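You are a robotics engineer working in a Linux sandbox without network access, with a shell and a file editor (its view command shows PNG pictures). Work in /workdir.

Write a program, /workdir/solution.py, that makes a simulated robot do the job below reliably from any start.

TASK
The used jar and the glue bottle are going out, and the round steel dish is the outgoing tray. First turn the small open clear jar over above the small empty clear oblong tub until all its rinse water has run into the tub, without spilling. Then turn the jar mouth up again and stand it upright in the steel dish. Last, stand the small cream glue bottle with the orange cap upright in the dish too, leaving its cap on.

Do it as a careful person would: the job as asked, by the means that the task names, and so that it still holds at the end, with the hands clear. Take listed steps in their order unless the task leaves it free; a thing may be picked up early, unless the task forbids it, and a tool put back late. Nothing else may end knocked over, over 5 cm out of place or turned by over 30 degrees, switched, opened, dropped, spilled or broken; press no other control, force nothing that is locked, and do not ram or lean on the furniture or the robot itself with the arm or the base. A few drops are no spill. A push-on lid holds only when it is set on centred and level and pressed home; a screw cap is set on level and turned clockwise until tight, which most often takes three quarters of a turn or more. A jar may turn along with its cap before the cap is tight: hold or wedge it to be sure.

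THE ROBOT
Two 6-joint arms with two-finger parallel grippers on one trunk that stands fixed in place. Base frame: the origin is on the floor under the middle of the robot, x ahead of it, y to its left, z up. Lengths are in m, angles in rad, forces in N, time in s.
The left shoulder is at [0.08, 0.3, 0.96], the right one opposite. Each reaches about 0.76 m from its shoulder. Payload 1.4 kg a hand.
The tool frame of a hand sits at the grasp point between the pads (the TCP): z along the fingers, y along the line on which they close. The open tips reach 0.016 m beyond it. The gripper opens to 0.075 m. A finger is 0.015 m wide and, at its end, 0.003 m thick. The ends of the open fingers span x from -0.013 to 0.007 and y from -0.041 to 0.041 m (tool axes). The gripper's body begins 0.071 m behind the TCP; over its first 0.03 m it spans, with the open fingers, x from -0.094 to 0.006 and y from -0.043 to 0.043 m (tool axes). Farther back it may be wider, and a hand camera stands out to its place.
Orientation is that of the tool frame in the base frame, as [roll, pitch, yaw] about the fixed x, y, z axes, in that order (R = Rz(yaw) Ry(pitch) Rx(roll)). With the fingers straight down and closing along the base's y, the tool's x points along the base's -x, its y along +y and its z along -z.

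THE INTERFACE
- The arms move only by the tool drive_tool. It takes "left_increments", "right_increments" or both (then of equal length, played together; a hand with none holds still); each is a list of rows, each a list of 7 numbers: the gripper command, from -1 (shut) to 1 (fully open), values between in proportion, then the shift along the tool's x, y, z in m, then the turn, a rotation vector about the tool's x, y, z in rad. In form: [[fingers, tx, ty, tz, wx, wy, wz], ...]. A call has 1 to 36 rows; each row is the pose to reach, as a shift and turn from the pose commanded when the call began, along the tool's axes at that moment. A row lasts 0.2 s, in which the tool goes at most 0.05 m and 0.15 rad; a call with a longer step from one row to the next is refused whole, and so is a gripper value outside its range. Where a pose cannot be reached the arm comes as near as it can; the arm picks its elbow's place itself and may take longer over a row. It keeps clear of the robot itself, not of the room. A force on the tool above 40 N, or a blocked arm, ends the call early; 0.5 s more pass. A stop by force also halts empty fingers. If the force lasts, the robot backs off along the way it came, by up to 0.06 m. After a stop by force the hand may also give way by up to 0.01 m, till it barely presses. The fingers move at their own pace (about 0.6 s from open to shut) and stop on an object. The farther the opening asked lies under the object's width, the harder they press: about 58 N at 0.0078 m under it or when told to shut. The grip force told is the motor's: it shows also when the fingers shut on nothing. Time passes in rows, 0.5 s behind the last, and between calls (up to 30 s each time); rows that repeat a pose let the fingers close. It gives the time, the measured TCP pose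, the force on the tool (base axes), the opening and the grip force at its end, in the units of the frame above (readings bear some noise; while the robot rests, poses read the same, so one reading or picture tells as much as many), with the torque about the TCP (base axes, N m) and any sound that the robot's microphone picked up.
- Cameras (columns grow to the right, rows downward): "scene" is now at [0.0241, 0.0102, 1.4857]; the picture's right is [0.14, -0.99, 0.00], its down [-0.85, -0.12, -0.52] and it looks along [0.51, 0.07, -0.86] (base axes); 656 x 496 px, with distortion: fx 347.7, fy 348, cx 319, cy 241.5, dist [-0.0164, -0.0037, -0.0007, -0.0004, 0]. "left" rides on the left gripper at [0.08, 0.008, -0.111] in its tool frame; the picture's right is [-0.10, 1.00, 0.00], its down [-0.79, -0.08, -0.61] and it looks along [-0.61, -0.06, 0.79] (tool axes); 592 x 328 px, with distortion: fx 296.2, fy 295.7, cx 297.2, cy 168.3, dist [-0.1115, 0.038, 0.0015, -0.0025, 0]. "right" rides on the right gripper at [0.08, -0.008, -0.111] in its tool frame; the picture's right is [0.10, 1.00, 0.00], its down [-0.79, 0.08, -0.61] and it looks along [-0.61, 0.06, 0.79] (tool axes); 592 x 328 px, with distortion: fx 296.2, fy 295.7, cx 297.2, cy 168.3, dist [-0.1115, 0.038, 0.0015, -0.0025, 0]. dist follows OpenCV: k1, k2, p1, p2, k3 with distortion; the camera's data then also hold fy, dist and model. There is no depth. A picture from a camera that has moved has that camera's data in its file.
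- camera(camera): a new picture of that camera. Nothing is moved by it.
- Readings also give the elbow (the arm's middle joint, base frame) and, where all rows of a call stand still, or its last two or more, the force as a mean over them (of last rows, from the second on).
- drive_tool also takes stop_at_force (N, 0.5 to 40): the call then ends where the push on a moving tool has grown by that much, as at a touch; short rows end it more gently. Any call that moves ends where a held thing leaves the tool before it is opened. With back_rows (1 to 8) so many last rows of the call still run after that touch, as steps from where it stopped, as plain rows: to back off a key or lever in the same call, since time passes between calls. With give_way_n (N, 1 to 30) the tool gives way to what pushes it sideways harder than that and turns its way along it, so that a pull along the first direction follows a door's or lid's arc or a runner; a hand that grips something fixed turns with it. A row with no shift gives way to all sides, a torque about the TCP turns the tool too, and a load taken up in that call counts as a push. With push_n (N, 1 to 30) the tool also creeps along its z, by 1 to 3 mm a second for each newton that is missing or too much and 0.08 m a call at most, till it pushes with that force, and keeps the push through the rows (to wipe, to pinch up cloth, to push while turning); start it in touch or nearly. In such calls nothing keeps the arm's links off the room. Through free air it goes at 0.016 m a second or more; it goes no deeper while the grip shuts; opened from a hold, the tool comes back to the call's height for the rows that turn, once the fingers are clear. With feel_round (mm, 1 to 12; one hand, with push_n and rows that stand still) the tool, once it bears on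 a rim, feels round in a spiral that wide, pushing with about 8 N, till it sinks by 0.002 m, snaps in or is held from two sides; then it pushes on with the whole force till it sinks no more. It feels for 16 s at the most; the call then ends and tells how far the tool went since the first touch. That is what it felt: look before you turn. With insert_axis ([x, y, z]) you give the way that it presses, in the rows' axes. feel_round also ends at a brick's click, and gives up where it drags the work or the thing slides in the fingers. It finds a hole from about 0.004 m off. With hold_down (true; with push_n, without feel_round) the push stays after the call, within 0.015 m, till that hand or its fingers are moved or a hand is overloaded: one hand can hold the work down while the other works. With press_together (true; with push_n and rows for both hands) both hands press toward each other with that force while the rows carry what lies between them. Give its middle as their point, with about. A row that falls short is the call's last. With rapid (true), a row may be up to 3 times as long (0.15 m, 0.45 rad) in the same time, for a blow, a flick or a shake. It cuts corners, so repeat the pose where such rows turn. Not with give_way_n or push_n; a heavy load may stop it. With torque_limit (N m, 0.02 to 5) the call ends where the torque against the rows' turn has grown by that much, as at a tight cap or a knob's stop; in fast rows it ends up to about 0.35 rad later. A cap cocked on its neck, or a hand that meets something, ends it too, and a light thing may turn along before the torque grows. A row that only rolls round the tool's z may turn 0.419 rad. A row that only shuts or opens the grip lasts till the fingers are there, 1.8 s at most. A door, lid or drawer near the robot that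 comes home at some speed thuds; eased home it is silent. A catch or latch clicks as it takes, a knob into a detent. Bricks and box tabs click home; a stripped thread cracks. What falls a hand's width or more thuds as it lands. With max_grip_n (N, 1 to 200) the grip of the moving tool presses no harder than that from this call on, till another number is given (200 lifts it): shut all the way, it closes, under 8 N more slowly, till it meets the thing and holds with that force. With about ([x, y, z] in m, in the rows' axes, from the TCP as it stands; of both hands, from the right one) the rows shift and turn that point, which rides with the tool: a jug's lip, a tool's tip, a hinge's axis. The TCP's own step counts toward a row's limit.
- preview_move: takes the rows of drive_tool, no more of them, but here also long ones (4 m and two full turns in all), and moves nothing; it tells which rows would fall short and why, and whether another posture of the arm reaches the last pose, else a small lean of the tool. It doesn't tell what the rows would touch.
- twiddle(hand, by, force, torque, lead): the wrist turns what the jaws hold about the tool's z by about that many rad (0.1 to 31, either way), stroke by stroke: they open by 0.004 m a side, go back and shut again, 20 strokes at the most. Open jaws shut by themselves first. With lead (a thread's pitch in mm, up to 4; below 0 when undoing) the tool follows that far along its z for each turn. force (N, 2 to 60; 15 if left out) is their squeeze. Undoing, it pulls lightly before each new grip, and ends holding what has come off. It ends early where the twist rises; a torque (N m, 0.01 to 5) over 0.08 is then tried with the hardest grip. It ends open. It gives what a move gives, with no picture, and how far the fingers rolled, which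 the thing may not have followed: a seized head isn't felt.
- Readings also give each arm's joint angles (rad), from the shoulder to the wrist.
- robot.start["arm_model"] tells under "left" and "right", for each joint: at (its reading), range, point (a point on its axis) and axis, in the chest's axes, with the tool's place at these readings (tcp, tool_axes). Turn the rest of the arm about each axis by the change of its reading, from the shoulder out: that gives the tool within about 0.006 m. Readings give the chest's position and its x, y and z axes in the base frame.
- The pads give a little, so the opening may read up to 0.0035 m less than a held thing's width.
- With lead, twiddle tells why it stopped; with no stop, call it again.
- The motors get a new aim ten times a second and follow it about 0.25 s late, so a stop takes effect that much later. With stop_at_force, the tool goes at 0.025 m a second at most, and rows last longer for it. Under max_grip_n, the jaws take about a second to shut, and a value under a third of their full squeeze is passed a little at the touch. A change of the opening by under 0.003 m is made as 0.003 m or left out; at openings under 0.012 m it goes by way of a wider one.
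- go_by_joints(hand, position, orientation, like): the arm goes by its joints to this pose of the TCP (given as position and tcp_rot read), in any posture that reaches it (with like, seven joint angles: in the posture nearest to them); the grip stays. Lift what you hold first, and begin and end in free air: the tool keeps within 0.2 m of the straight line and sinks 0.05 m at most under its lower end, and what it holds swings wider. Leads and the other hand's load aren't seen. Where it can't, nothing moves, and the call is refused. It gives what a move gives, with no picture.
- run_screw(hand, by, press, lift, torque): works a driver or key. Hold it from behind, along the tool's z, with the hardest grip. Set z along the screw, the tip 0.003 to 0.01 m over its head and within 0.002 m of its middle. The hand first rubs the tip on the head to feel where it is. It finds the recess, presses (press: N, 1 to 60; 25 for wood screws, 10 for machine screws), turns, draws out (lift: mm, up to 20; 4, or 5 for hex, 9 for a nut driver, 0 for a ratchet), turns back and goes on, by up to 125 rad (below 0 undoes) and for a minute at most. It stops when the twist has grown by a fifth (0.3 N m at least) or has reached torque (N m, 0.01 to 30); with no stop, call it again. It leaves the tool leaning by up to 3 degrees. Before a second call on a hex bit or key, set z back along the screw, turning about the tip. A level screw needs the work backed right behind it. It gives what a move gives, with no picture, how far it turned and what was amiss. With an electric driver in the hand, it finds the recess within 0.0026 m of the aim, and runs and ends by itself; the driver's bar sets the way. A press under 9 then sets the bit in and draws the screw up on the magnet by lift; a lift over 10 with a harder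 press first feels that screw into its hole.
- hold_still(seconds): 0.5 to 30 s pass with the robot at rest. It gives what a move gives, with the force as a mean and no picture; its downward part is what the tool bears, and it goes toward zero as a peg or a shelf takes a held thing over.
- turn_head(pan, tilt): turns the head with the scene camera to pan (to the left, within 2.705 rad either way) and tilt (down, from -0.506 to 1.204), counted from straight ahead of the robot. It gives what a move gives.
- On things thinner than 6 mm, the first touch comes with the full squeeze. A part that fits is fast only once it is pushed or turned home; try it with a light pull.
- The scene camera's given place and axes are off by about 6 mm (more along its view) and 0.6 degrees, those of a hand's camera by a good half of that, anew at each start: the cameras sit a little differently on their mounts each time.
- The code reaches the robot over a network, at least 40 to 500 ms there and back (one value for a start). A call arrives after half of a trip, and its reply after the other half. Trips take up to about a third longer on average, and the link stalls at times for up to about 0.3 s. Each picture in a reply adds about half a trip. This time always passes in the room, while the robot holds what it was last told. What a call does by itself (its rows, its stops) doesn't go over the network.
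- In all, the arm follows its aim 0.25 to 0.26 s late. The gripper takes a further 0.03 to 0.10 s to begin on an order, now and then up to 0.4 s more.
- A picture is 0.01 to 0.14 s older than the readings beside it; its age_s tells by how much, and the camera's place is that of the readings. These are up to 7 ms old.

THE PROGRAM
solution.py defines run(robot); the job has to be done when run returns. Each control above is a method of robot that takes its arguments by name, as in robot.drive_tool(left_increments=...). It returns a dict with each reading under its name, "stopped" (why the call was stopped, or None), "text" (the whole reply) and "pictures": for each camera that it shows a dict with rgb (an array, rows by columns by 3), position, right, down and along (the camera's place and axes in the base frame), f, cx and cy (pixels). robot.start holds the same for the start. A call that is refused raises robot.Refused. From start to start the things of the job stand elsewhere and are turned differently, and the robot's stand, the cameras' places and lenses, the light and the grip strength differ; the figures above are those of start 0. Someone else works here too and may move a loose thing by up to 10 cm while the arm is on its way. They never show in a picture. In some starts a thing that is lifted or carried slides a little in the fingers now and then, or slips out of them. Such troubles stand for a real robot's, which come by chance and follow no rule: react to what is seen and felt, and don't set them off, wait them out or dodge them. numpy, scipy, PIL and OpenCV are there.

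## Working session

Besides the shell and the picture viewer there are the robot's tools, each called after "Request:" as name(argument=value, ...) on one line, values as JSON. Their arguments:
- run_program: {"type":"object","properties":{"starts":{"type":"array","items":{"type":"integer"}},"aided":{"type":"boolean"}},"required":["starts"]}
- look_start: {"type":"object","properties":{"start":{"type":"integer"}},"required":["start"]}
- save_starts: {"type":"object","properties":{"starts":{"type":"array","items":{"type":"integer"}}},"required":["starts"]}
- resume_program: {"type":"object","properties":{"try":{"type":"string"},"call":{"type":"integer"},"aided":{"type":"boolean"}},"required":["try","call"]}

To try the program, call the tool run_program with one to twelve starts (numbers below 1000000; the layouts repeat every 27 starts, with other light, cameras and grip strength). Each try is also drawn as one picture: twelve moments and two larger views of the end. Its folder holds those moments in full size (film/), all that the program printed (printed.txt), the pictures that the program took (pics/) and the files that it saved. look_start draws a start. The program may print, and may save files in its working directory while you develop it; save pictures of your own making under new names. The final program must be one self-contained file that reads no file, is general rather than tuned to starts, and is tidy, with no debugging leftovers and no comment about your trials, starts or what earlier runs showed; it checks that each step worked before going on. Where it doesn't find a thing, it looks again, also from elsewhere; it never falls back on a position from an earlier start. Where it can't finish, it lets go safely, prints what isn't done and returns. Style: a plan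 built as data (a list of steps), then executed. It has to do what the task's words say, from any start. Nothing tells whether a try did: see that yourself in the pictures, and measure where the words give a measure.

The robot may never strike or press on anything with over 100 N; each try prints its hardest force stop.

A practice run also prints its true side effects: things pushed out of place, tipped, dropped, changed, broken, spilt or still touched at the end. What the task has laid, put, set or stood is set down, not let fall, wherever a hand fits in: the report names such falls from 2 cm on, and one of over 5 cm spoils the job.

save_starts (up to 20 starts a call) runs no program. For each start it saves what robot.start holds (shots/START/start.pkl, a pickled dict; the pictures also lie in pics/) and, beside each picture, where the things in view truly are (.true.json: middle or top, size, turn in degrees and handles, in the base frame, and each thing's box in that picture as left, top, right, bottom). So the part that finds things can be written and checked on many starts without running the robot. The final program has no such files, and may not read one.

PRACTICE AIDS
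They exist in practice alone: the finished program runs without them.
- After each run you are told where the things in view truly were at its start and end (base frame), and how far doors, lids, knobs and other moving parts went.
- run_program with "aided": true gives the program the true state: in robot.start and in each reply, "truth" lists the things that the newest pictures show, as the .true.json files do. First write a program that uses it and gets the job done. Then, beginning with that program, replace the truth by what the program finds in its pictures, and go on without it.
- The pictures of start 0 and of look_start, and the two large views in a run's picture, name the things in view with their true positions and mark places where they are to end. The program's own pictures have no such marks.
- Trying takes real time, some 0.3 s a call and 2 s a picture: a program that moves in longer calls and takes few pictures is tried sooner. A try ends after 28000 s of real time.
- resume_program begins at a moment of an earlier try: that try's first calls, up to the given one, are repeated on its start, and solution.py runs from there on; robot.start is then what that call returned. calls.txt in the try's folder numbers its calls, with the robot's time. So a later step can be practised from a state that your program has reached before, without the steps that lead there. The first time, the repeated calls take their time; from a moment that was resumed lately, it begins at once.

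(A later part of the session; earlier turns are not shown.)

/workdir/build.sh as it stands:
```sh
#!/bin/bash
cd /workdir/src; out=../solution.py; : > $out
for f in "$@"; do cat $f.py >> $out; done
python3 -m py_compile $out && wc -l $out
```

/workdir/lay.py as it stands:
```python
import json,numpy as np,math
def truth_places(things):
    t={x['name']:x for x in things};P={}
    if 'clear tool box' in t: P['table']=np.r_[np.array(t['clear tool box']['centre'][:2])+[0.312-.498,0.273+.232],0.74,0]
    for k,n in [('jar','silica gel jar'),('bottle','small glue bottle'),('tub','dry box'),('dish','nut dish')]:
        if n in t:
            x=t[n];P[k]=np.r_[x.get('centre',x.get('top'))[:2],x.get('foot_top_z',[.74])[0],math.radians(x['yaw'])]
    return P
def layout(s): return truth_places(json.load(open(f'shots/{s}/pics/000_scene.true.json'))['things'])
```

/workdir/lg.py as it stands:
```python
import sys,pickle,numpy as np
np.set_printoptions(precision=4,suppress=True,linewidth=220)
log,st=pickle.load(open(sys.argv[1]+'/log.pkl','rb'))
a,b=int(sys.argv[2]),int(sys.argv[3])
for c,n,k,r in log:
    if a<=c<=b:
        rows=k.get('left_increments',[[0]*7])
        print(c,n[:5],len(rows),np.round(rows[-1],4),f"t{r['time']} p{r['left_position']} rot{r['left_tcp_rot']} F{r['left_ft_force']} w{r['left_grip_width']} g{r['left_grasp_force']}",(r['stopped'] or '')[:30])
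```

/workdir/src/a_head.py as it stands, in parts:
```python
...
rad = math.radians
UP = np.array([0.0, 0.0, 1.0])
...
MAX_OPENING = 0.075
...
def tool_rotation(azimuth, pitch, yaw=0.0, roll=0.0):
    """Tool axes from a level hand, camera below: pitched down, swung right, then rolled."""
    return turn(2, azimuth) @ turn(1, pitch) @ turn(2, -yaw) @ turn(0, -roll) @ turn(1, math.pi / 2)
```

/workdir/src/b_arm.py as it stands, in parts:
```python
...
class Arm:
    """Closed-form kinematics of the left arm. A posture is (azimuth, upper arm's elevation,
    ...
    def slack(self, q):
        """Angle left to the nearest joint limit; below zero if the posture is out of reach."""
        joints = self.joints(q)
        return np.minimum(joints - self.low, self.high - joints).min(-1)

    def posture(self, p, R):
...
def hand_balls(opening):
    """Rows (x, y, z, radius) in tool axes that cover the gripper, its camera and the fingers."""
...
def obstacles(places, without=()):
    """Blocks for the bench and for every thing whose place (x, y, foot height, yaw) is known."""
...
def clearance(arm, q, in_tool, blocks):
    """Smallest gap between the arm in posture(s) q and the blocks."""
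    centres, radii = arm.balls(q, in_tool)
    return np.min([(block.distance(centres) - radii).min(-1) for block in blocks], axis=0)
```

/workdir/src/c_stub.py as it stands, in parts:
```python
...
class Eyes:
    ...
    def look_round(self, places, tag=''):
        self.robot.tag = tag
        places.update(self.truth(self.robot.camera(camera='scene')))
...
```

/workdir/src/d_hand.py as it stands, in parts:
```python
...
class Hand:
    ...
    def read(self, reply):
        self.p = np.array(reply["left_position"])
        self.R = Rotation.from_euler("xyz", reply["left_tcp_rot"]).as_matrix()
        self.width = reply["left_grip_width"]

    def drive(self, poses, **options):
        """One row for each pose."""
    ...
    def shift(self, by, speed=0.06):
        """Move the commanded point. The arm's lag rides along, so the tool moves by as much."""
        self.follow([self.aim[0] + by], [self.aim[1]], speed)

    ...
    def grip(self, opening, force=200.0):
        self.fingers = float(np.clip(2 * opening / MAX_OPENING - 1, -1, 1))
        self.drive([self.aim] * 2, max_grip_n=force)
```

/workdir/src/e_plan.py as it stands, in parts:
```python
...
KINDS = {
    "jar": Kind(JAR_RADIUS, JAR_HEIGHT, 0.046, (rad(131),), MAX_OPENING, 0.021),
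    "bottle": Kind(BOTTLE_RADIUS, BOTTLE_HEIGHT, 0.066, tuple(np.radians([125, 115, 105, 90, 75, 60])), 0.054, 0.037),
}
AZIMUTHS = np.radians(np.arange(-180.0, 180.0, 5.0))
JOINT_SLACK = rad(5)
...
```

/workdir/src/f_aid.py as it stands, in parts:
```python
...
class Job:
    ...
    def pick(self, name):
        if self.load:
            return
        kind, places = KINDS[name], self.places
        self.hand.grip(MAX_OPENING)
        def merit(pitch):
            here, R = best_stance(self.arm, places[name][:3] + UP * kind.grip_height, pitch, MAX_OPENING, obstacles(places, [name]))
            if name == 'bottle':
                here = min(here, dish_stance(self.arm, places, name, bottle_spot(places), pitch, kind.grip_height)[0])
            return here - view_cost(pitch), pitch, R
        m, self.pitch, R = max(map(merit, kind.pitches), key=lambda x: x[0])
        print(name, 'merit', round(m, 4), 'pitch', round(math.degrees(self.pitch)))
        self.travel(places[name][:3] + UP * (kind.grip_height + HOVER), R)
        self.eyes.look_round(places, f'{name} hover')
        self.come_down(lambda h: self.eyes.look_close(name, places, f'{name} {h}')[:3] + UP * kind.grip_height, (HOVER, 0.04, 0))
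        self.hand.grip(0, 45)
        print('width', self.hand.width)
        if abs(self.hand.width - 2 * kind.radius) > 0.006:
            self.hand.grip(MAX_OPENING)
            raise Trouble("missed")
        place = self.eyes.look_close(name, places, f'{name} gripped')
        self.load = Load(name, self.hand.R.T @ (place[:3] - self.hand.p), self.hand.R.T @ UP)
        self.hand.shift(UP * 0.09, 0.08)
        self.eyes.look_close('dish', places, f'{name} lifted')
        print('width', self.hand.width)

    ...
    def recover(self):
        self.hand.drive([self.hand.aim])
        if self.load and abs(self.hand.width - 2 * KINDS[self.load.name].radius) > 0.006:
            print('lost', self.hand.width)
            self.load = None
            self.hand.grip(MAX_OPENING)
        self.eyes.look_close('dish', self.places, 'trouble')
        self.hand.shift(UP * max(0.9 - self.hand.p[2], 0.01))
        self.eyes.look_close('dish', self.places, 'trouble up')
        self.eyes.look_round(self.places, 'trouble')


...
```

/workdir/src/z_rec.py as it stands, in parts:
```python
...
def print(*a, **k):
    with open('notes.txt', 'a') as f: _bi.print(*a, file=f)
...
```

View /workdir/v/a.png

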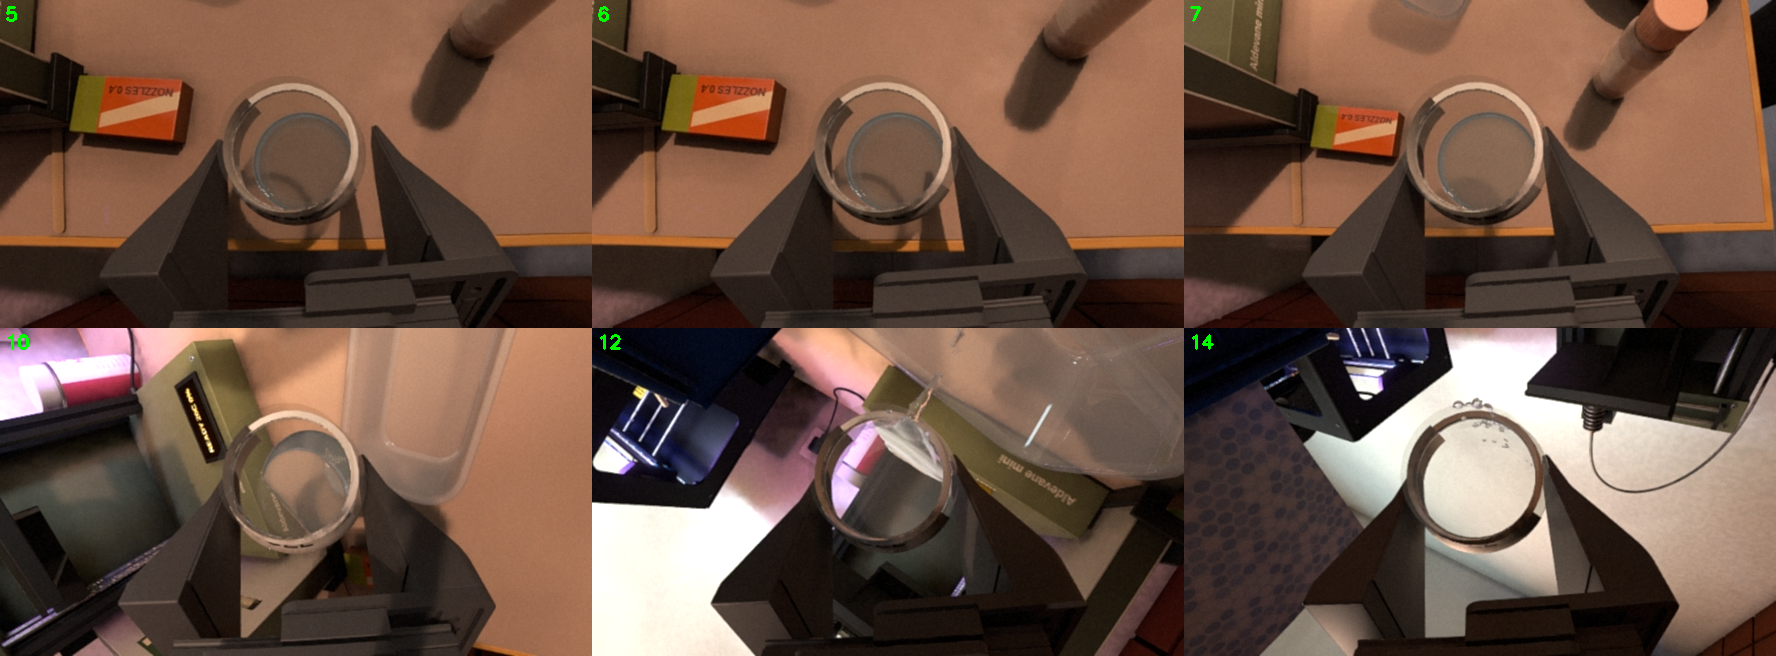

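```bash
cd /workdir; grep -n '==' runs/010_start9/notes.txt; python3 lg.py runs/010_start9 48 66 | cut -c1-200; echo; python3 lg.py runs/010_start11 66 77 | cut -c1-200; echo;  python3 lg.py runs/010_start8 19 30 | cut -c1-200; grep '^lag' runs/010_start*/notes.txt | cut -c10-
```

```text
1:== find 0
2:== pick jar 2
9:== pick jar 20
13:== pour 33
17:== stand jar 48
19:== stand jar 71
21:== stand jar 92
48 drive 21 [-1.      0.0391  0.0461  0.0062 -0.9667  0.7417 -1.6344] t59.0 p[0.621, 0.0322, 0.9079] rot[-2.479, -0.16, -1.89] F[-4.4, 1.6, -2.1] w0.0611 g42.6 
50 drive 15 [-1.      0.1982  0.2295 -0.1161 -0.8543  0.6696  0.2376] t63.5 p[0.3246, -0.0822, 0.9036] rot[-3.13, -0.698, -2.356] F[0.5, 0.2, 1.2] w0.0611 g42.9 
53 drive 3 [-1.     -0.0001  0.002   0.0073  0.      0.      0.    ] t64.9 p[0.3187, -0.0831, 0.8934] rot[-3.135, -0.698, -2.361] F[5.8, -2.6, -0.1] w0.0611 g43.3 
54 drive 3 [-1.      0.0029 -0.0016 -0.0035  0.      0.      0.    ] t66.1 p[0.3185, -0.083, 0.8946] rot[-3.138, -0.7, -2.358] F[-3.5, 2.9, -1.9] w0.0611 g42.9 
56 drive 7 [-1.     -0.0339 -0.0019  0.0389  0.      0.      0.    ] t68.2 p[0.3214, -0.0862, 0.8497] rot[-3.124, -0.698, -2.366] F[-0.3, 1.2, 1.1] w0.0611 g42.8 
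57 drive 3 [-1.     -0.0047  0.0023  0.0048  0.      0.      0.    ] t69.4 p[0.3201, -0.0848, 0.8429] rot[-3.129, -0.698, -2.363] F[0.8, -1.3, 1.5] w0.0611 g42.5 
59 drive 5 [-1.     -0.0217  0.0007  0.0247  0.      0.      0.    ] t71.2 p[0.3188, -0.0888, 0.8279] rot[-3.111, -0.73, -2.373] F[-1.1, 1.6, 5.6] w0.0611 g42.0 
60 drive 4 [-1.     -0.0148  0.0026  0.0109  0.      0.      0.    ] t72.5 p[0.3218, -0.0867, 0.8272] rot[-3.115, -0.78, -2.351] F[-2.4, 3.9, 8.2] w0.0611 g42.9 

67 drive 5 [-1.      0.0001 -0.0007  0.0332  0.      0.      0.    ] t91.7 p[0.4231, 0.0279, 0.8413] rot[-3.141, 0.003, -2.536] F[5.2, -1.9, 5.3] w0.0324 g42.9 
68 drive 3 [-1.      0.0001  0.0008  0.0106  0.      0.      0.    ] t92.9 p[0.4222, 0.0266, 0.8406] rot[-3.134, -0.004, -2.536] F[5.6, -1.2, 10.0] w0.0324 g42.6 
69 drive 3 [-1.     -0.0014  0.0013  0.0099  0.      0.      0.    ] t94.2 p[0.4214, 0.0268, 0.8399] rot[-3.124, -0.007, -2.534] F[-1.6, 1.6, 12.2] w0.0324 g42.9 
71 drive 3 [-1.     0.    -0.     0.004  0.     0.     0.   ] t95.6 p[0.4215, 0.0267, 0.8397] rot[-3.123, -0.007, -2.534] F[2.2, -0.8, 13.6] w0.0324 g42.3 
72 drive 3 [-1.     0.    -0.     0.004  0.     0.     0.   ] t96.8 p[0.4222, 0.0261, 0.839] rot[-3.116, -0.009, -2.534] F[2.2, -1.2, 14.8] w0.0324 g43.1 
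73 drive 3 [-1.     0.    -0.     0.004  0.     0.     0.   ] t98.0 p[0.4225, 0.0256, 0.8387] rot[-3.114, -0.009, -2.534] F[1.4, 1.2, 15.4] w0.0324 g43.5 
74 drive 3 [-1.     0.    -0.     0.004  0.     0.     0.   ] t99.3 p[0.4229, 0.0254, 0.8383] rot[-3.108, -0.012, -2.532] F[0.9, 0.7, 16.9] w0.0324 g42.7 
75 drive 1 [-1.  0.  0.  0.  0.  0.  0.] t100.1 p[0.4229, 0.0253, 0.8383] rot[-3.108, -0.012, -2.532] F[1.1, 0.2, 16.7] w0.0324 g43.0 
77 drive 8 [-1.      0.0007 -0.0021 -0.0617  0.      0.      0.    ] t102.5 p[0.4223, 0.0281, 0.8536] rot[3.142, -0.005, -2.534] F[-6.1, 4.3, -0.6] w0.0324 g43.5 

20 drive 15 [-1.      0.1798 -0.1285  0.1088  0.472  -0.3824  0.5514] t32.7 p[0.61, -0.0425, 0.9093] rot[-2.474, -0.162, -1.993] F[3.5, -1.0, 1.0] w0.0624 g40.5 
23 drive 5 [-1.     -0.0031  0.0155  0.0281  0.      0.      0.    ] t35.8 p[0.6157, -0.0472, 0.8768] rot[-2.478, -0.162, -1.992] F[-2.5, 2.2, 0.7] w0.0624 g41.1 
24 drive 18 [-1.      0.0218  0.0024  0.0205  0.402  -0.1032  1.0122] t40.4 p[0.6177, -0.0734, 0.8495] rot[-2.217, 0.641, -2.62] F[-1.5, 1.7, 0.2] w0.0622 g41.0 
27 drive 34 [-1.     -0.018  -0.0507 -0.0587  0.271  -0.6354  0.775 ] t49.4 p[0.5826, -0.0775, 0.928] rot[-0.01, 1.395, -0.634] F[2.3, -2.5, -1.1] w0.0622 g40.0 
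30 drive 21 [-1.      0.0574  0.0432  0.0013 -0.9683  0.743  -1.6337] t55.8 p[0.615, -0.0522, 0.8664] rot[-2.476, -0.166, -1.998] F[1.2, -0.3, -1.4] w0.0621 g39.8 
start10/notes.txt:lag [ 0.0015 -0.0027  0.001 ]
start10/notes.txt:lag [ 0.0021 -0.0042  0.0111] [-0.4248 -1.9047 -0.3751]
start10/notes.txt:lag [-0.001  -0.0007  0.0126] [-0.926  -1.6982  0.1291]
start11/notes.txt:lag [ 0.0013 -0.0036 -0.0033]
start11/notes.txt:lag [ 0.0032 -0.0054  0.0192] [-1.0173 -2.5785 -0.231 ]
start11/notes.txt:lag [-0.0014 -0.0008 -0.0039] [-0.068  -0.2097 -0.2237]
start12/notes.txt:lag [ 0.0036 -0.0033  0.0089]
start12/notes.txt:lag [ 0.0021 -0.005   0.0174] [-1.0858 -2.2408 -0.2114]
start12/notes.txt:lag [-0.0023 -0.0008 -0.0039] [-0.1748  0.0559 -0.1538]
start2/notes.txt:lag [ 0.0043 -0.006   0.0056]
start2/notes.txt:lag [ 0.0035 -0.0043  0.022 ] [-0.9813 -2.4469 -0.2946]
start2/notes.txt:lag [-0.0011 -0.002   0.0044] [-0.4466 -0.9158 -0.049 ]
start3/notes.txt:lag [ 0.0045 -0.0039  0.0051]
start3/notes.txt:lag [ 0.0033 -0.0042  0.0199] [-0.8447 -2.4642 -0.628 ]
start3/notes.txt:lag [-0.0014 -0.0018  0.0072] [-0.4101 -1.1292 -0.1369]
start5/notes.txt:lag [ 0.004  -0.0042  0.002 ]
start5/notes.txt:lag [ 0.0006 -0.0038  0.0126] [-0.2703 -1.743  -0.661 ]
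start5/notes.txt:lag [-0.0023 -0.     -0.0046] [-0.1972 -0.0236 -0.1706]
start6/notes.txt:lag [ 0.0049 -0.0024  0.0054]
start6/notes.txt:lag [ 0.0021 -0.0044  0.0174] [-1.0695 -2.0268 -0.1455]
start6/notes.txt:lag [-0.0016 -0.0002  0.0022] [-0.4039 -0.7491  0.1285]
start7/notes.txt:lag [ 0.0041 -0.0035  0.0004]
start7/notes.txt:lag [ 0.0024 -0.0043  0.0136] [-0.8938 -2.2491 -0.3679]
start7/notes.txt:lag [-0.0011 -0.0008  0.0088] [-0.794  -1.3123  0.0264]
start8/notes.txt:lag [ 0.0028 -0.004  -0.0007]
start8/notes.txt:lag [ 0.0008 -0.0046  0.013 ] [-0.4219 -1.6952 -0.4417]
start8/notes.txt:lag [-0.0011 -0.001   0.005 ] [-0.6437 -1.062  -0.1702]
start9/notes.txt:lag [ 0.0036 -0.0028  0.0086]
start9/notes.txt:lag [ 0.002  -0.005   0.0099] [-0.5934 -2.113  -0.2815]
start9/notes.txt:lag [-0.0015 -0.0014 -0.0017] [ 0.0557 -0.615  -0.0855]
```

```bash
cd /workdir; cat > inhand.py <<'E'
import sys,pickle,glob,numpy as np
from scipy.spatial.transform import Rotation
np.set_printoptions(precision=1,suppress=True,linewidth=220)
for run in sys.argv[1:]:
    log,st=pickle.load(open(run+'/log.pkl','rb'));last=None;o=run[5:]+':'
    for c,n,k,r in log:
        if not 'truth' in r: continue
        w=r['left_grip_width']
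        nm='silica gel jar' if .055<w<.068 else 'small glue bottle' if .025<w<.04 else None
        t=[x for x in r['truth'] if x['name']==nm]
        if not t:
            if not nm: last=None
            continue
        R=Rotation.from_euler('xyz',r['left_tcp_rot']).as_matrix();d=R.T@(np.array(t[0]['centre'])-r['left_position'])*1000
        if last is None: o+=f'\n   {nm[6:10]} c{c} {d}';last=d
        elif np.linalg.norm(d-last)>4.5: o+=f' c{c} {d} t{t[0]["tilt"]}';last=d
    print(o)
E
python3 inhand.py runs/009_* runs/010_*
```

```text
009_start1:
    gel c12 [-1.2  2.   1.4] c24 [-9.   0.8 -1.4] t143 c27 [-0.9  1.6  0.5] t47
   glue c54 [1.1 0.5 9.6]
009_start2:
    gel c12 [-2.9 -1.4  1.2] c14 [-30.5 137.8  63.4] t0
    gel c31 [-2.  -0.9  3.7]
    gel c50 [-1.4 -1.8  0.5] c55 [-4.3  5.   4.9] t51 c60 [3.7 9.2 6. ] t91 c63 [14.1  2.9  0.1] t139 c66 [2.7 6.1 4.9] t51 c68 [ 4.2 -3.4  8.6] t22
   glue c93 [ 1.3 -0.4  8.8] c98 [-1.8  4.4 14.6] t3
010_start10:
    gel c12 [-2.3  0.7  1.5] c17 [-5.4  4.1  5.7] t44
010_start11:
    gel c11 [-0.7 -2.2  0.4] c20 [1.4 5.9 2.2] t90 c28 [-1.9 -4.3  8.2] t14
   glue c57 [ 0.1 -1.8  9.7] c59 [ 0.7 -2.2 33.2] t3 c73 [-1.7  0.3 29.7] t2
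010_start12:
    gel c16 [ 0.4 -2.7 -1.7] c21 [-8.2 10.3  4.9] t43 c28 [ 8.4 20.4  3.5] t84 c31 [31.   9.6 -0.5] t134 c34 [-6.2 11.3  6.2] t43 c36 [15.3 -1.  -0.5] t2
   glue c64 [ 0.2  0.7 11.4] c69 [ 9.8 12.3  6.3] t8
010_start2:
    gel c12 [-2.6 -0.9  1.6] c17 [-4.5  4.9  5.6] t50 c21 [3.1 9.2 4.7] t91 c24 [9.9 3.2 1.5] t139 c27 [-0.8  6.8  6.2] t51 c29 [ 2.8 -3.5  5.6] t18
   glue c56 [ 2.3 -0.7  7.9] c61 [-0.8  3.7 11.3] t3
010_start3:
    gel c12 [-2.6  2.   2.2] c17 [-5.6  6.9  3. ] t51 c21 [1.6 9.6 3. ] t91 c24 [7.1 3.4 1.2] t138 c27 [-2.3  8.7  4.8] t52 c29 [-1.3  4.  -0.2] t10
   glue c56 [2.9 3.9 9.3]
010_start5:
    gel c11 [-2.2 -7.  -0. ] c16 [-15.7   9.9  12.8] t45 c20 [ 2.7 22.9 12.8] t87 c23 [30.3 11.9 10.3] t135 c26 [-13.9  12.6  13.6] t45 c28 [11.6 -6.2 13. ] t17 c29 [  6.5 -13.2  16.5] t6
   glue c55 [2.1 5.  8.8] c60 [11.7  6.4  8.9] t2
010_start6:
    gel c12 [-1.1 -0.3  0.7] c17 [-5.2  5.1  3.1] t56 c21 [-1.6  9.5  2.2] t91 c24 [5.1 4.4 0.5] t140 c27 [-4.   6.3  3.8] t58 c29 [-7.   0.1  0.3] t1
   glue c53 [-2.  -0.2  8.2] c61 [-6.2  1.4  7.3] t1
010_start7:
    gel c12 [-0.2 -5.2  0.8] c17 [-10.6   4.9   8.6] t45 c21 [-0.3 14.5  9.4] t90 c24 [14.1  8.1  8.2] t139 c27 [-8.1  5.8 10. ] t46 c29 [-6.9 -2.1 -2.4] t1
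   glue c52 [1.7 0.1 9.6] c57 [-3.9  3.5 13.2] t1
010_start8:
    gel c15 [-1.2 -0.8  0. ] c20 [-12.   10.6  10.2] t46 c24 [ 0.5 20.   9. ] t91 c27 [17.5 10.5  7.3] t139 c30 [-9.3 12.3 10.8] t46 c32 [-12.1   2.7  -1.1] t2
   glue c58 [-0.3 -2.8  8.9] c63 [-12.1   6.8   8.1] t3
010_start9:
    gel c12 [-1.1  0.1  1.9]
    gel c30 [0.2 0.3 0.1] c32 [-14.9  -0.5  17.6] t8 c35 [-17.1   4.9  20. ] t42 c42 [-10.3   9.1  20.9] t82 c45 [-3.1  3.  19.3] t129 c48 [-14.7   5.8  21.9] t42 c50 [-22.4   0.1  17.2] t8
```

```bash
cd /workdir; cat > err.py <<'E'
import sys,pickle,glob,numpy as np
from scipy.spatial.transform import Rotation
np.set_printoptions(precision=0,suppress=True,linewidth=220)
for run in sys.argv[1:]:
    log,st=pickle.load(open(run+'/log.pkl','rb'));o=run[5:]+':';first=None;last=None
    for c,n,k,r in log:
        if not 'truth' in r: continue
        w=r['left_grip_width']
        t=[x for x in r['truth'] if x['name']=='silica gel jar']
        if not .055<w<.068: first=None;continue
        if not t: continue
        R=Rotation.from_euler('xyz',r['left_tcp_rot']).as_matrix();d=(np.array(t[0]['centre'])-r['left_position'])*1000
        if first is None: first=R.T@[0,0,1.];last=None
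        tl=np.degrees(np.arccos((R@first)[2]))
        if last is None or abs(tl-last)>8: o+=f' | {d} {t[0]["tilt"]}/{tl:.0f}'
        last=tl
    print(o)
E
python3 err.py runs/009_* runs/010_*
```

```text
009_start1: | [-2.  0. -2.] 0/nan | [ 1.  5. -1.] 45/45 | [2. 4. 1.] 90/90 | [-2.  2.  9.] 143/142 | [-1.  1. -2.] 47/45 | [-0.  0. -4.] 2/1
009_start2: | [ 1.  2. -3.] 0/nan | [ 1. -1. -4.] 0/0 | [ 2.  1. -1.] 0/nan | [ 1.  3. -8.] 51/51 | [  3.   2. -11.] 91/93 | [  4.   1. -14.] 139/141 | [-2. -4. -7.] 51/51 | [ 5.  7. -6.] 22/22 | [ 6.  6. -5.] 6/1
010_start10: | [-1.  1. -3.] 0/0 | [ 1.  4. -8.] 44/44 | [ 6.  3. -4.] 91/91 | [5. 0. 3.] 142/140 | [ 1.  1. -8.] 45/45
010_start11: | [ 2. -1. -1.] 0/0 | [ 1.  3. -2.] 45/46 | [ 1.  3. -6.] 90/90 | [ 3.  2. -2.] 142/142 | [ 0.  1. -4.] 45/46 | [ 0.  4. -9.] 14/14 | [ 2.  5. -8.] 2/1
010_start12: | [3. 1. 2.] 1/nan | [ -3.   8. -11.] 43/45 | [ -2.  10. -20.] 84/91 | [ 10.   5. -30.] 134/142 | [ -3.   6. -13.] 43/46 | [ 8. 10.  9.] 2/9
010_start2: | [ 1.  1. -3.] 0/0 | [ 2.  2. -8.] 50/50 | [  2.   3. -10.] 91/92 | [ 5.  1. -9.] 139/141 | [-0. -1. -9.] 51/51 | [ 2.  5. -4.] 18/20 | [ 1.  4. -4.] 1/1
010_start3: | [-2.  0. -3.] 0/nan | [-1.  5. -8.] 51/51 | [ 2.  5. -9.] 91/93 | [ 4.  2. -7.] 138/141 | [ -2.   1. -10.] 52/52 | [ 2. -4.  0.] 10/14 | [ 1. -3.  1.] 3/1
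010_start5: | [ 7.  2. -1.] 2/0 | [  3.  13. -19.] 45/46 | [  8.  12. -22.] 87/91 | [ 19.   5. -28.] 135/142 | [  1.  11. -21.] 45/46 | [ 8. 15. -7.] 17/23 | [10. 18. -8.] 6/1
010_start6: | [ 0.  0. -1.] 0/0 | [ 2.  3. -7.] 56/57 | [ 3.  5. -8.] 91/92 | [ 4.  3. -5.] 140/141 | [ 1.  2. -8.] 58/58 | [ 3.  4. -5.] 1/1
010_start7: | [ 5. -1. -1.] 0/0 | [  4.   8. -11.] 45/46 | [  8.   7. -14.] 90/91 | [ 13.   1. -12.] 139/140 | [  4.   5. -13.] 46/46 | [ 6.  4. -2.] 1/1
010_start8: | [ 1.  1. -1.] 0/nan | [  2.  10. -16.] 46/45 | [  8.  10. -18.] 91/91 | [ 14.   3. -16.] 139/141 | [  0.   7. -17.] 46/45 | [ 3. 10. -7.] 2/1
010_start9: | [-0. -0. -2.] 0/0 | [-0. -0.  0.] 0/nan | [ 12.  10. -21.] 42/45 | [ 23.   3. -10.] 82/91 | [17. -6.  7.] 129/141 | [ 12.   8. -23.] 42/46 | [  4.   4. -28.] 8/1/workdir/err.py:14: RuntimeWarning: invalid value encountered in arccos
  tl=np.degrees(np.arccos((R@first)[2]))
```

```bash
cd /workdir; cat > src/x_carry.py <<'E'

def carry(job):
    h = job.hand
    for k in range(14):
        job.pick('jar')
        h.shift(np.array([0.0, 0.05 * (-1) ** k, 0.0]), 0.08)
KINDS['jar'].grip_height = 0.033; KINDS['jar'].pitches = (rad(120),)
PLAN = [("find", Job.survey), ("pick jar", Job.pick, "jar"), ("carry", carry)]
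E
python3 - <<'E'
s=open('src/f_aid.py').read()
s=s.replace("""        self.hand.drive([self.hand.aim])
        if self.load and abs(self.hand.width - 2 * KINDS[self.load.name].radius) > 0.006:
            print('lost', self.hand.width)
            self.load = None
            self.hand.grip(MAX_OPENING)""","""        self.hand.read(self.robot.hold_still(seconds=0.5))
        if self.load and abs(self.hand.width - 2 * KINDS[self.load.name].radius) > 0.006:
            print('lost', self.hand.width)
            self.load = None
            self.hand.grip(MAX_OPENING)""")
s=s.replace("""        self.eyes.look_round(places, f'{name} hover')
""","""        if name == 'jar' or True: self.eyes.look_round(places, f'{name} hover')
""")
open('src/f_aid.py','w').write(s)
E
./build.sh a_head b_arm c_stub d_hand e_plan f_aid x_carry z_rec
```

```text
639 ../solution.py
```

Request:
run_program(starts=[2,9,10,11], aided=true)

```text
start 2: the program ran to its end; ended at 45 s after 28 calls; force stops 0; side effects: bead jar is still touched; picture: runs/011_start2/film.png
truly, at the start (base frame, m): silica gel jar middle [0.563, 0.148, 0.784], turned -140.0 degrees; dry box middle [0.615, -0.045, 0.77], turned -110.0 degrees; nut dish top [0.402, -0.019, 0.754], turned 6.0 degrees; small glue bottle middle [0.423, 0.116, 0.795], turned 47.0 degrees; grey note card middle [0.433, -0.284, 0.84], its own corners [[0.367, -0.259, 0.746], [0.491, -0.246, 0.745], [0.499, -0.303, 0.936], [0.375, -0.315, 0.937]], 32% lying open; duct tape roll middle [0.45, -0.328, 0.824], turned 0.0 degrees; glue bottle cap middle [0.423, 0.116, 0.842], turned 47.0 degrees; parts leaflet middle [0.493, -0.253, 0.849], its own corners [[0.361, -0.235, 0.744], [0.561, -0.343, 0.744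], [0.564, -0.344, 0.954], [0.361, -0.225, 0.954]], 5% lying open; bubble mailer middle [0.493, -0.208, 0.894], its own corners [[0.394, -0.215, 0.744], [0.592, -0.215, 0.744], [0.592, -0.215, 1.044], [0.394, -0.215, 1.044]], 3% lying open; clear tool box middle [0.498, -0.282, 0.805], turned -90.0 degrees; rear blue lid flap middle [0.494, -0.175, 0.83], turned to 258.0 degrees (shut 0.0, open 258.0); near blue lid flap middle [0.502, -0.413, 0.841], turned to 222.0 degrees (shut 0.0, open 222.0); white gauge strip middle [0.468, -0.447, 0.741], its own corners [[0.432, -0.475, 0.74], [0.513, -0.439, 0.74], [0.504, -0.419, 0.74], [0.423, -0.455, 0.74]], 100% lying open; steel parts dish middle [0.402, -0.019, 0.761], turned 6.0 degrees; nozzle pack middle [0.678, 0.128, 0.749], turned -8.0 degrees; big laptop escape key middle [0.554, -0.549, 0.76], slid to -0.0 (shut 0.0, open 0.002)
truly, at the end (base frame, m): silica gel jar middle [0.56, 0.15, 0.859], turned -138.0 degrees; dry box middle [0.615, -0.045, 0.77], turned -110.0 degrees; nut dish top [0.402, -0.019, 0.754], turned 6.0 degrees; small glue bottle middle [0.423, 0.116, 0.795], turned 47.0 degrees; grey note card middle [0.433, -0.284, 0.84], its own corners [[0.367, -0.259, 0.746], [0.491, -0.246, 0.745], [0.499, -0.303, 0.936], [0.375, -0.315, 0.937]], 32% lying open; glue bottle cap middle [0.423, 0.116, 0.842], turned 47.0 degrees; nozzle pack middle [0.678, 0.128, 0.749], turned -8.0 degrees; duct tape roll middle [0.45, -0.328, 0.824], turned 0.0 degrees; parts leaflet middle [0.493, -0.253, 0.849], its own corners [[0.361, -0.235, 0.744], [0.561, -0.343, 0.744], [0.564, -0.344, 0.954], [0.361, -0.225, 0.954]], 5% lying open; bubble mailer middle [0.493, -0.208, 0.894], its own corners [[0.394,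 -0.215, 0.744], [0.592, -0.215, 0.744], [0.592, -0.215, 1.044], [0.394, -0.215, 1.044]], 3% lying open; wooden spreader middle [0.746, 0.165, 0.741], turned -86.0 degrees; clear tool box middle [0.498, -0.282, 0.805], turned -90.0 degrees; rear blue lid flap middle [0.494, -0.175, 0.83], turned to 258.0 degrees (shut 0.0, open 258.0); near blue lid flap middle [0.502, -0.413, 0.841], turned to 222.0 degrees (shut 0.0, open 222.0); steel parts dish middle [0.402, -0.019, 0.761], turned 6.0 degrees; white gauge strip middle [0.468, -0.447, 0.741], its own corners [[0.432, -0.475, 0.74], [0.513, -0.439, 0.74], [0.504, -0.419, 0.74], [0.423, -0.455, 0.74]], 100% lying open
truly, parts that move: rear blue lid flap turns from 0 (shut) to 258 (open) degrees: 258 at the start, 258 to 258 on the way, 258 at the end; near blue lid flap turns from 0 (shut) to 222 (open) degrees: 222 at the start, 222 to 222 on the way, 222 at the end; big laptop escape key slides from 0 (shut) to 2 (open) mm: -0 at the start, -0 to -0 on the way, -0 at the end

start 9: the program ran to its end; ended at 40 s after 28 calls; force stops 0; side effects: bead jar is still touched; picture: runs/011_start9/film.png
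truly, at the start (base frame, m): silica gel jar middle [0.467, 0.16, 0.784], turned -109.0 degrees; dry box middle [0.574, 0.009, 0.77], turned 177.0 degrees; nut dish top [0.335, -0.069, 0.754], turned -94.0 degrees; small glue bottle middle [0.298, 0.18, 0.795], turned -111.0 degrees; grey note card middle [0.382, -0.284, 0.84], its own corners [[0.316, -0.259, 0.746], [0.44, -0.246, 0.745], [0.448, -0.303, 0.936], [0.324, -0.315, 0.937]], 32% lying open; duct tape roll middle [0.4, -0.328, 0.824], turned 0.0 degrees; parts leaflet middle [0.443, -0.253, 0.849], its own corners [[0.311, -0.235, 0.744], [0.511, -0.343, 0.744], [0.515, -0.344, 0.954], [0.311, -0.225, 0.954]], 6% lying open; glue bottle cap middle [0.298, 0.18, 0.842], turned -111.0 degrees; bubble mailer middle [0.443, -0.208, 0.894], its own corners [[0.344, -0.215, 0.744], [0.542, -0.215, 0.744], [0.542, -0.215, 1.044], [0.344, -0.215, 1.044]], 3% lying open; clear tool box middle [0.448, -0.282, 0.805], turned -90.0 degrees; near blue lid flap middle [0.452, -0.413, 0.841], turned to 222.0 degrees (shut 0.0, open 222.0); rear blue lid flap middle [0.444, -0.175, 0.83], turned to 258.0 degrees (shut 0.0, open 258.0); white gauge strip middle [0.418, -0.447, 0.741], its own corners [[0.382, -0.475, 0.74], [0.463, -0.439, 0.74], [0.454, -0.419, 0.74], [0.373, -0.455, 0.74]], 100% lying open; steel parts dish middle [0.335, -0.069, 0.761], turned -94.0 degrees; nozzle pack middle [0.628, 0.128, 0.749], turned -8.0 degrees; big laptop escape key middle [0.504, -0.549, 0.76], slid to -0.0 (shut 0.0, open 0.002)
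truly, at the end (base frame, m): silica gel jar middle [0.464, 0.16, 0.864], turned -110.0 degrees; dry box middle [0.574, 0.009, 0.77], turned 177.0 degrees; nut dish top [0.335, -0.069, 0.754], turned -94.0 degrees; small glue bottle middle [0.298, 0.18, 0.795], turned -111.0 degrees; grey note card middle [0.382, -0.284, 0.84], its own corners [[0.316, -0.259, 0.746], [0.44, -0.246, 0.745], [0.448, -0.303, 0.936], [0.324, -0.315, 0.937]], 32% lying open; duct tape roll middle [0.4, -0.328, 0.824], turned 0.0 degrees; parts leaflet middle [0.443, -0.253, 0.849], its own corners [[0.311, -0.235, 0.744], [0.511, -0.343, 0.744], [0.515, -0.344, 0.954], [0.311, -0.225, 0.954]], 5% lying open; bubble mailer middle [0.443, -0.208, 0.894], its own corners [[0.344, -0.215, 0.744], [0.542, -0.215, 0.744], [0.542, -0.215, 1.044], [0.344, -0.215, 1.044]], 3% lying open; glue bottle cap middle [0.298, 0.18, 0.842], turned -111.0 degrees; clear tool box middle [0.448, -0.282, 0.805], turned -90.0 degrees; near blue lid flap middle [0.452, -0.413, 0.841], turned to 222.0 degrees (shut 0.0, open 222.0); rear blue lid flap middle [0.444, -0.175, 0.83], turned to 258.0 degrees (shut 0.0, open 258.0); nozzle pack middle [0.628, 0.128, 0.749], turned -8.0 degrees; white gauge strip middle [0.418, -0.447, 0.741], its own corners [[0.382, -0.475, 0.74], [0.463, -0.439, 0.74], [0.454, -0.419, 0.74], [0.373, -0.455, 0.74]], 100% lying open; wooden spreader middle [0.696, 0.165, 0.741], turned -86.0 degrees; steel parts dish middle [0.335, -0.069, 0.761], turned -94.0 degrees
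truly, parts that move: near blue lid flap turns from 0 (shut) to 222 (open) degrees: 222 at the start, 222 to 222 on the way, 222 at the end; rear blue lid flap turns from 0 (shut) to 258 (open) degrees: 258 at the start, 258 to 258 on the way, 258 at the end; big laptop escape key slides from 0 (shut) to 2 (open) mm: -0 at the start, -0 to -0 on the way, -0 at the end

start 10: the program ran to its end; ended at 49 s after 28 calls; force stops 0; side effects: bead jar is still touched; picture: runs/011_start10/film.png
truly, at the start (base frame, m): silica gel jar middle [0.509, 0.22, 0.784], turned 138.0 degrees; dry box middle [0.538, -0.003, 0.77], turned 64.0 degrees; nut dish top [0.337, 0.004, 0.754], turned 86.0 degrees; small glue bottle middle [0.395, 0.138, 0.795], turned 14.0 degrees; near blue lid flap middle [0.452, -0.363, 0.841], turned to 222.0 degrees (shut 0.0, open 222.0); duct tape roll middle [0.4, -0.278, 0.824], turned 0.0 degrees; white gauge strip middle [0.418, -0.397, 0.741], its own corners [[0.382, -0.425, 0.74], [0.463, -0.389, 0.74], [0.454, -0.369, 0.74], [0.373, -0.405, 0.74]], 100% lying open; glue bottle cap middle [0.395, 0.138, 0.842], turned 14.0 degrees; grey note card middle [0.383, -0.238, 0.842], its own corners [[0.318, -0.217, 0.745], [0.442, -0.207, 0.744], [0.447, -0.253, 0.939], [0.323, -0.263, 0.94]], 27% lying open; big laptop s key middle [0.454, -0.55, 0.76], slid to -0.0 (shut 0.0, open 0.002); clear tool box middle [0.448, -0.232, 0.805], turned -90.0 degrees; parts leaflet middle [0.443, -0.203, 0.849], its own corners [[0.311, -0.185, 0.744], [0.511, -0.293, 0.744], [0.514, -0.294, 0.954], [0.311, -0.175, 0.954]], 5% lying open; big laptop space key middle [0.419, -0.618, 0.76], slid to -0.0 (shut 0.0,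 open 0.002); bubble mailer middle [0.443, -0.158, 0.894], its own corners [[0.344, -0.165, 0.744], [0.542, -0.165, 0.744], [0.542, -0.165, 1.044], [0.344, -0.165, 1.044]], 3% lying open; fuse case middle [0.555, -0.244, 0.774], turned -90.0 degrees; rear blue lid flap middle [0.444, -0.125, 0.83], turned to 258.0 degrees (shut 0.0, open 258.0)
truly, at the end (base frame, m): silica gel jar middle [0.504, 0.225, 0.853], turned 138.0 degrees; dry box middle [0.538, -0.003, 0.77], turned 64.0 degrees; nut dish top [0.337, 0.004, 0.754], turned 86.0 degrees; small glue bottle middle [0.395, 0.138, 0.795], turned 14.0 degrees; near blue lid flap middle [0.452, -0.363, 0.841], turned to 222.0 degrees (shut 0.0, open 222.0); glue bottle cap middle [0.395, 0.138, 0.842], turned 14.0 degrees; duct tape roll middle [0.4, -0.278, 0.824], turned 0.0 degrees; white gauge strip middle [0.418, -0.397, 0.741], its own corners [[0.382, -0.425, 0.74], [0.463, -0.389, 0.74], [0.454, -0.369, 0.74], [0.373, -0.405, 0.74]], 100% lying open; nozzle pack middle [0.628, 0.178, 0.749], turned -8.0 degrees; grey note card middle [0.383, -0.238, 0.842], its own corners [[0.318, -0.217, 0.745], [0.442, -0.207, 0.744], [0.447, -0.253, 0.939], [0.323, -0.263, 0.94]], 27% lying open; big laptop s key middle [0.454, -0.55, 0.76], slid to -0.0 (shut 0.0, open 0.002); clear tool box middle [0.448, -0.232, 0.805], turned -90.0 degrees; parts leaflet middle [0.443, -0.203, 0.849], its own corners [[0.311, -0.185, 0.744], [0.511, -0.293, 0.744], [0.514, -0.294, 0.954], [0.311, -0.175, 0.954]], 5% lying open; wooden spreader middle [0.696, 0.215, 0.741], turned -86.0 degrees; big laptop space key middle [0.419, -0.618, 0.76], slid to -0.0 (shut 0.0, open 0.002); bubble mailer middle [0.443, -0.158, 0.894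], its own corners [[0.344, -0.165, 0.744], [0.542, -0.165, 0.744], [0.542, -0.165, 1.044], [0.344, -0.165, 1.044]], 3% lying open
truly, parts that move: near blue lid flap turns from 0 (shut) to 222 (open) degrees: 222 at the start, 222 to 222 on the way, 222 at the end; big laptop s key slides from 0 (shut) to 2 (open) mm: -0 at the start, -0 to -0 on the way, -0 at the end; big laptop space key slides from 0 (shut) to 2 (open) mm: -0 at the start, -0 to -0 on the way, -0 at the end; rear blue lid flap turns from 0 (shut) to 258 (open) degrees: 258 at the start, 258 to 258 on the way, 258 at the end

start 11: the program ran to its end; ended at 41 s after 28 calls; force stops 0; side effects: bead jar is still touched; picture: runs/011_start11/film.png
truly, at the start (base frame, m): silica gel jar middle [0.438, 0.143, 0.784], turned 107.0 degrees; dry box middle [0.606, -0.011, 0.77], turned -147.0 degrees; nut dish top [0.389, 0.004, 0.754], turned 88.0 degrees; small glue bottle middle [0.347, 0.198, 0.795], turned 121.0 degrees; glue bottle cap middle [0.347, 0.198, 0.842], turned 121.0 degrees; grey note card middle [0.433, -0.287, 0.841], its own corners [[0.367, -0.267, 0.746], [0.492, -0.256, 0.744], [0.498, -0.303, 0.939], [0.373, -0.313, 0.94]], 27% lying open; duct tape roll middle [0.45, -0.328, 0.824], turned 0.0 degrees; parts leaflet middle [0.493, -0.253, 0.849], its own corners [[0.361, -0.235, 0.744], [0.561, -0.343, 0.744], [0.564, -0.344, 0.954], [0.361, -0.225, 0.954]], 5% lying open; bubble mailer middle [0.493, -0.208, 0.894], its own corners [[0.394, -0.215, 0.744], [0.592, -0.215, 0.744], [0.592, -0.215, 1.044], [0.394, -0.215, 1.044]], 3% lying open; clear tool box middle [0.498, -0.282, 0.805], turned -90.0 degrees; near blue lid flap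 middle [0.502, -0.413, 0.841], turned to 222.0 degrees (shut 0.0, open 222.0); rear blue lid flap middle [0.494, -0.175, 0.83], turned to 258.0 degrees (shut 0.0, open 258.0); white gauge strip middle [0.468, -0.447, 0.741], its own corners [[0.432, -0.475, 0.74], [0.513, -0.439, 0.74], [0.504, -0.419, 0.74], [0.423, -0.455, 0.74]], 100% lying open; steel parts dish middle [0.389, 0.004, 0.761], turned 88.0 degrees; nozzle pack middle [0.678, 0.128, 0.749], turned -8.0 degrees; big laptop s key middle [0.504, -0.6, 0.76], slid to -0.0 (shut 0.0, open 0.002)
truly, at the end (base frame, m): silica gel jar middle [0.436, 0.145, 0.863], turned 107.0 degrees; dry box middle [0.606, -0.011, 0.77], turned -147.0 degrees; nut dish top [0.389, 0.004, 0.754], turned 88.0 degrees; small glue bottle middle [0.347, 0.198, 0.795], turned 121.0 degrees; glue bottle cap middle [0.347, 0.198, 0.842], turned 121.0 degrees; grey note card middle [0.433, -0.287, 0.841], its own corners [[0.367, -0.267, 0.746], [0.492, -0.256, 0.744], [0.498, -0.303, 0.939], [0.373, -0.313, 0.94]], 27% lying open; duct tape roll middle [0.45, -0.328, 0.824], turned 0.0 degrees; steel parts dish middle [0.389, 0.004, 0.761], turned 88.0 degrees; parts leaflet middle [0.493, -0.253, 0.849], its own corners [[0.361, -0.235, 0.744], [0.561, -0.343, 0.744], [0.564, -0.344, 0.954], [0.361, -0.225, 0.954]], 5% lying open; bubble mailer middle [0.493, -0.208, 0.894], its own corners [[0.394, -0.215, 0.744], [0.592, -0.215, 0.744], [0.592, -0.215, 1.044], [0.394, -0.215, 1.044]], 3% lying open; clear tool box middle [0.498, -0.282, 0.805], turned -90.0 degrees; near blue lid flap middle [0.502, -0.413, 0.841], turned to 222.0 degrees (shut 0.0, open 222.0); rear blue lid flap middle [0.494, -0.175, 0.83], turned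 to 258.0 degrees (shut 0.0, open 258.0); white gauge strip middle [0.468, -0.447, 0.741], its own corners [[0.432, -0.475, 0.74], [0.513, -0.439, 0.74], [0.504, -0.419, 0.74], [0.423, -0.455, 0.74]], 100% lying open; nozzle pack middle [0.678, 0.128, 0.749], turned -8.0 degrees; wooden spreader middle [0.746, 0.165, 0.741], turned -86.0 degrees
truly, parts that move: near blue lid flap turns from 0 (shut) to 222 (open) degrees: 222 at the start, 222 to 222 on the way, 222 at the end; rear blue lid flap turns from 0 (shut) to 258 (open) degrees: 258 at the start, 258 to 258 on the way, 258 at the end; big laptop s key slides from 0 (shut) to 2 (open) mm: -0 at the start, -0 to -0 on the way, -0 at the end
```

```bash
cd /workdir; python3 inhand.py runs/011_*; for d in runs/011_*; do echo $d; grep -v '^width\|^==' $d/notes.txt | cut -c1-150; done
```

```text
011_start10:
    gel c11 [ 6.4  1.2 -9.8] c27 [ 2.5  0.5 -2.8] t2
011_start11:
    gel c11 [ 5.  -2.  -9.4]
011_start2:
    gel c11 [  6.2  -1.2 -11.3]
011_start9:
    gel c11 [  5.5   0.6 -10.5]
runs/011_start10
jar merit 0.0122 pitch 120
runs/011_start11
jar merit 0.0123 pitch 120
runs/011_start2
jar merit 0.0118 pitch 120
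runs/011_start9
jar merit 0.0123 pitch 120
```

```bash
cd /workdir; cat > t3.py <<'E'
exec(''.join(open(f'src/{f}.py').read() for f in ['a_head','b_arm','e_plan']))
import pickle,glob,time,sys
from lay import *
np.set_printoptions(precision=3,suppress=True,linewidth=220)
st=pickle.load(open('shots/4/start.pkl','rb'));arm=Arm(st)
D=np.degrees
print(D(arm.low),D(arm.high),arm.lengths,arm.shoulder,arm.wrist_in_tool,arm.base)
def rng(ok): 
    a=D(AZIMUTHS[ok]);
    if not len(a): return '-'
    sp=np.split(a,np.flatnonzero(np.diff(a)>6)+1);return ' '.join(f'{x[0]:.0f}..{x[-1]:.0f}' for x in sp)
def free(p,pitch,opening,blocks,m=0.012):
    R=tool_rotation(AZIMUTHS,pitch);lo,hi=arm.posture(p,R),arm.posture(p+.1*UP,R)
    return (np.minimum(arm.slack(lo),arm.slack(hi))>JOINT_SLACK)&(np.minimum(clearance(arm,lo,hand_balls(opening),blocks),clearance(arm,hi,hand_balls(opening),blocks))>m)
for s in range(27):
    P=layout(s);o=f'{s:2d}'
    nb=lambda w:[b for i,b in enumerate(obstacles(P,w)) if i!=1]
    o+=' jar '+rng(free(P['jar'][:3]+UP*.034,rad(120),.075,nb(['jar'])))
    o+=' | dish '+rng(free(np.r_[P['dish'][:2],.754+.034],rad(120),.075,nb(['jar','dish']),.02))
    Q=dict(P);Q['jar']=np.r_[P['dish'][:2],.754,0];P=Q
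    for t in (120,110): o+=f' | b{t} '+rng(free(P['bottle'][:3]+UP*.062,rad(t),.075,nb(['bottle']),.02))
    print(o)
E
python3 t3.py
```

```text
[-147.996 -177.988   12.     -74.223  -88.    -118.   ] [173.004  28.012 161.216 101.777  88.    118.   ] [0.264 0.252 0.074] (np.float64(0.019999883333723663), np.float64(0.9599)) [-0.044 -0.    -0.166] [0.06  0.3   0.919]
 0 jar 70..85 | dish 70..80 | b120 -140..-85 55..110 | b110 -140..-65 35..110
 1 jar 65..105 | dish 70..85 | b120 -150..-125 45..105 | b110 -145..-70 25..100
 2 jar -120..-120 85..105 | dish -165..-165 | b120 55..95 | b110 45..95
 3 jar 75..110 | dish -165..-155 | b120 55..105 | b110 40..100
 4 jar -135..-130 80..105 | dish -160..-155 40..85 | b120 -135..-70 55..120 | b110 -135..-50 35..115
 5 jar 60..115 | dish - | b120 -155..-140 35..100 | b110 -150..-135 15..100
 6 jar -125..-115 85..105 | dish 50..75 | b120 -150..-100 50..100 | b110 -145..-85 40..100
 7 jar 35..105 | dish 35..75 | b120 -105..-100 -60..-55 0..105 | b110 -115..105
 8 jar 65..105 | dish 40..70 | b120 55..95 | b110 -120..-105 45..90
 9 jar -140..-120 60..105 | dish 35..70 | b120 -125..-65 15..105 | b110 -145..100
10 jar -100..-100 75..110 | dish -170..-170 | b120 45..100 | b110 30..100
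11 jar 50..80 | dish -165..-155 45..80 | b120 -150..-115 -100..-95 -75..-75 35..110 | b110 -145..-35 -5..105
12 jar 85..110 | dish -160..-125 | b120 65..115 | b110 65..110
13 jar 95..105 | dish -155..-150 65..85 | b120 -145..-120 50..105 | b110 -145..-80 40..100
14 jar - | dish -160..-155 65..80 | b120 -150..-105 35..105 | b110 -150..-55 5..105
15 jar 80..105 | dish 75..85 | b120 -145..-55 30..120 | b110 -140..120
16 jar -140..-115 50..110 | dish 75..75 | b120 70..100 | b110 70..95
17 jar - | dish 50..75 | b120 -155..-130 35..95 | b110 -155..-80 15..95
18 jar 90..105 | dish 45..45 | b120 -160..-150 40..90 | b110 -155..-140 30..90
19 jar 45..110 | dish -170..-170 35..80 | b120 -155..-145 25..105 | b110 -150..-130 -95..-75 -40..105
20 jar 70..110 | dish 45..75 | b120 55..95 | b110 -150..-150 -125..-105 45..95
21 jar -135..-115 75..110 | dish - | b120 -160..-160 35..90 | b110 -160..-155 25..90
22 jar -130..-125 85..100 | dish 70..80 | b120 -140..-95 65..110 | b110 -140..-85 55..105
23 jar -100..-95 60..105 | dish 40..45 | b120 -160..-150 30..90 | b110 -155..-140 15..90
24 jar 85..100 | dish -165..-155 40..80 | b120 -135..-95 60..110 | b110 -140..-85 50..105
25 jar 50..100 | dish 55..75 | b120 -120..-65 10..105 | b110 -140..105
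26 jar -135..-135 -125..-80 55..110 | dish 80..80 | b120 -115..-100 10..100 | b110 -135..95
```

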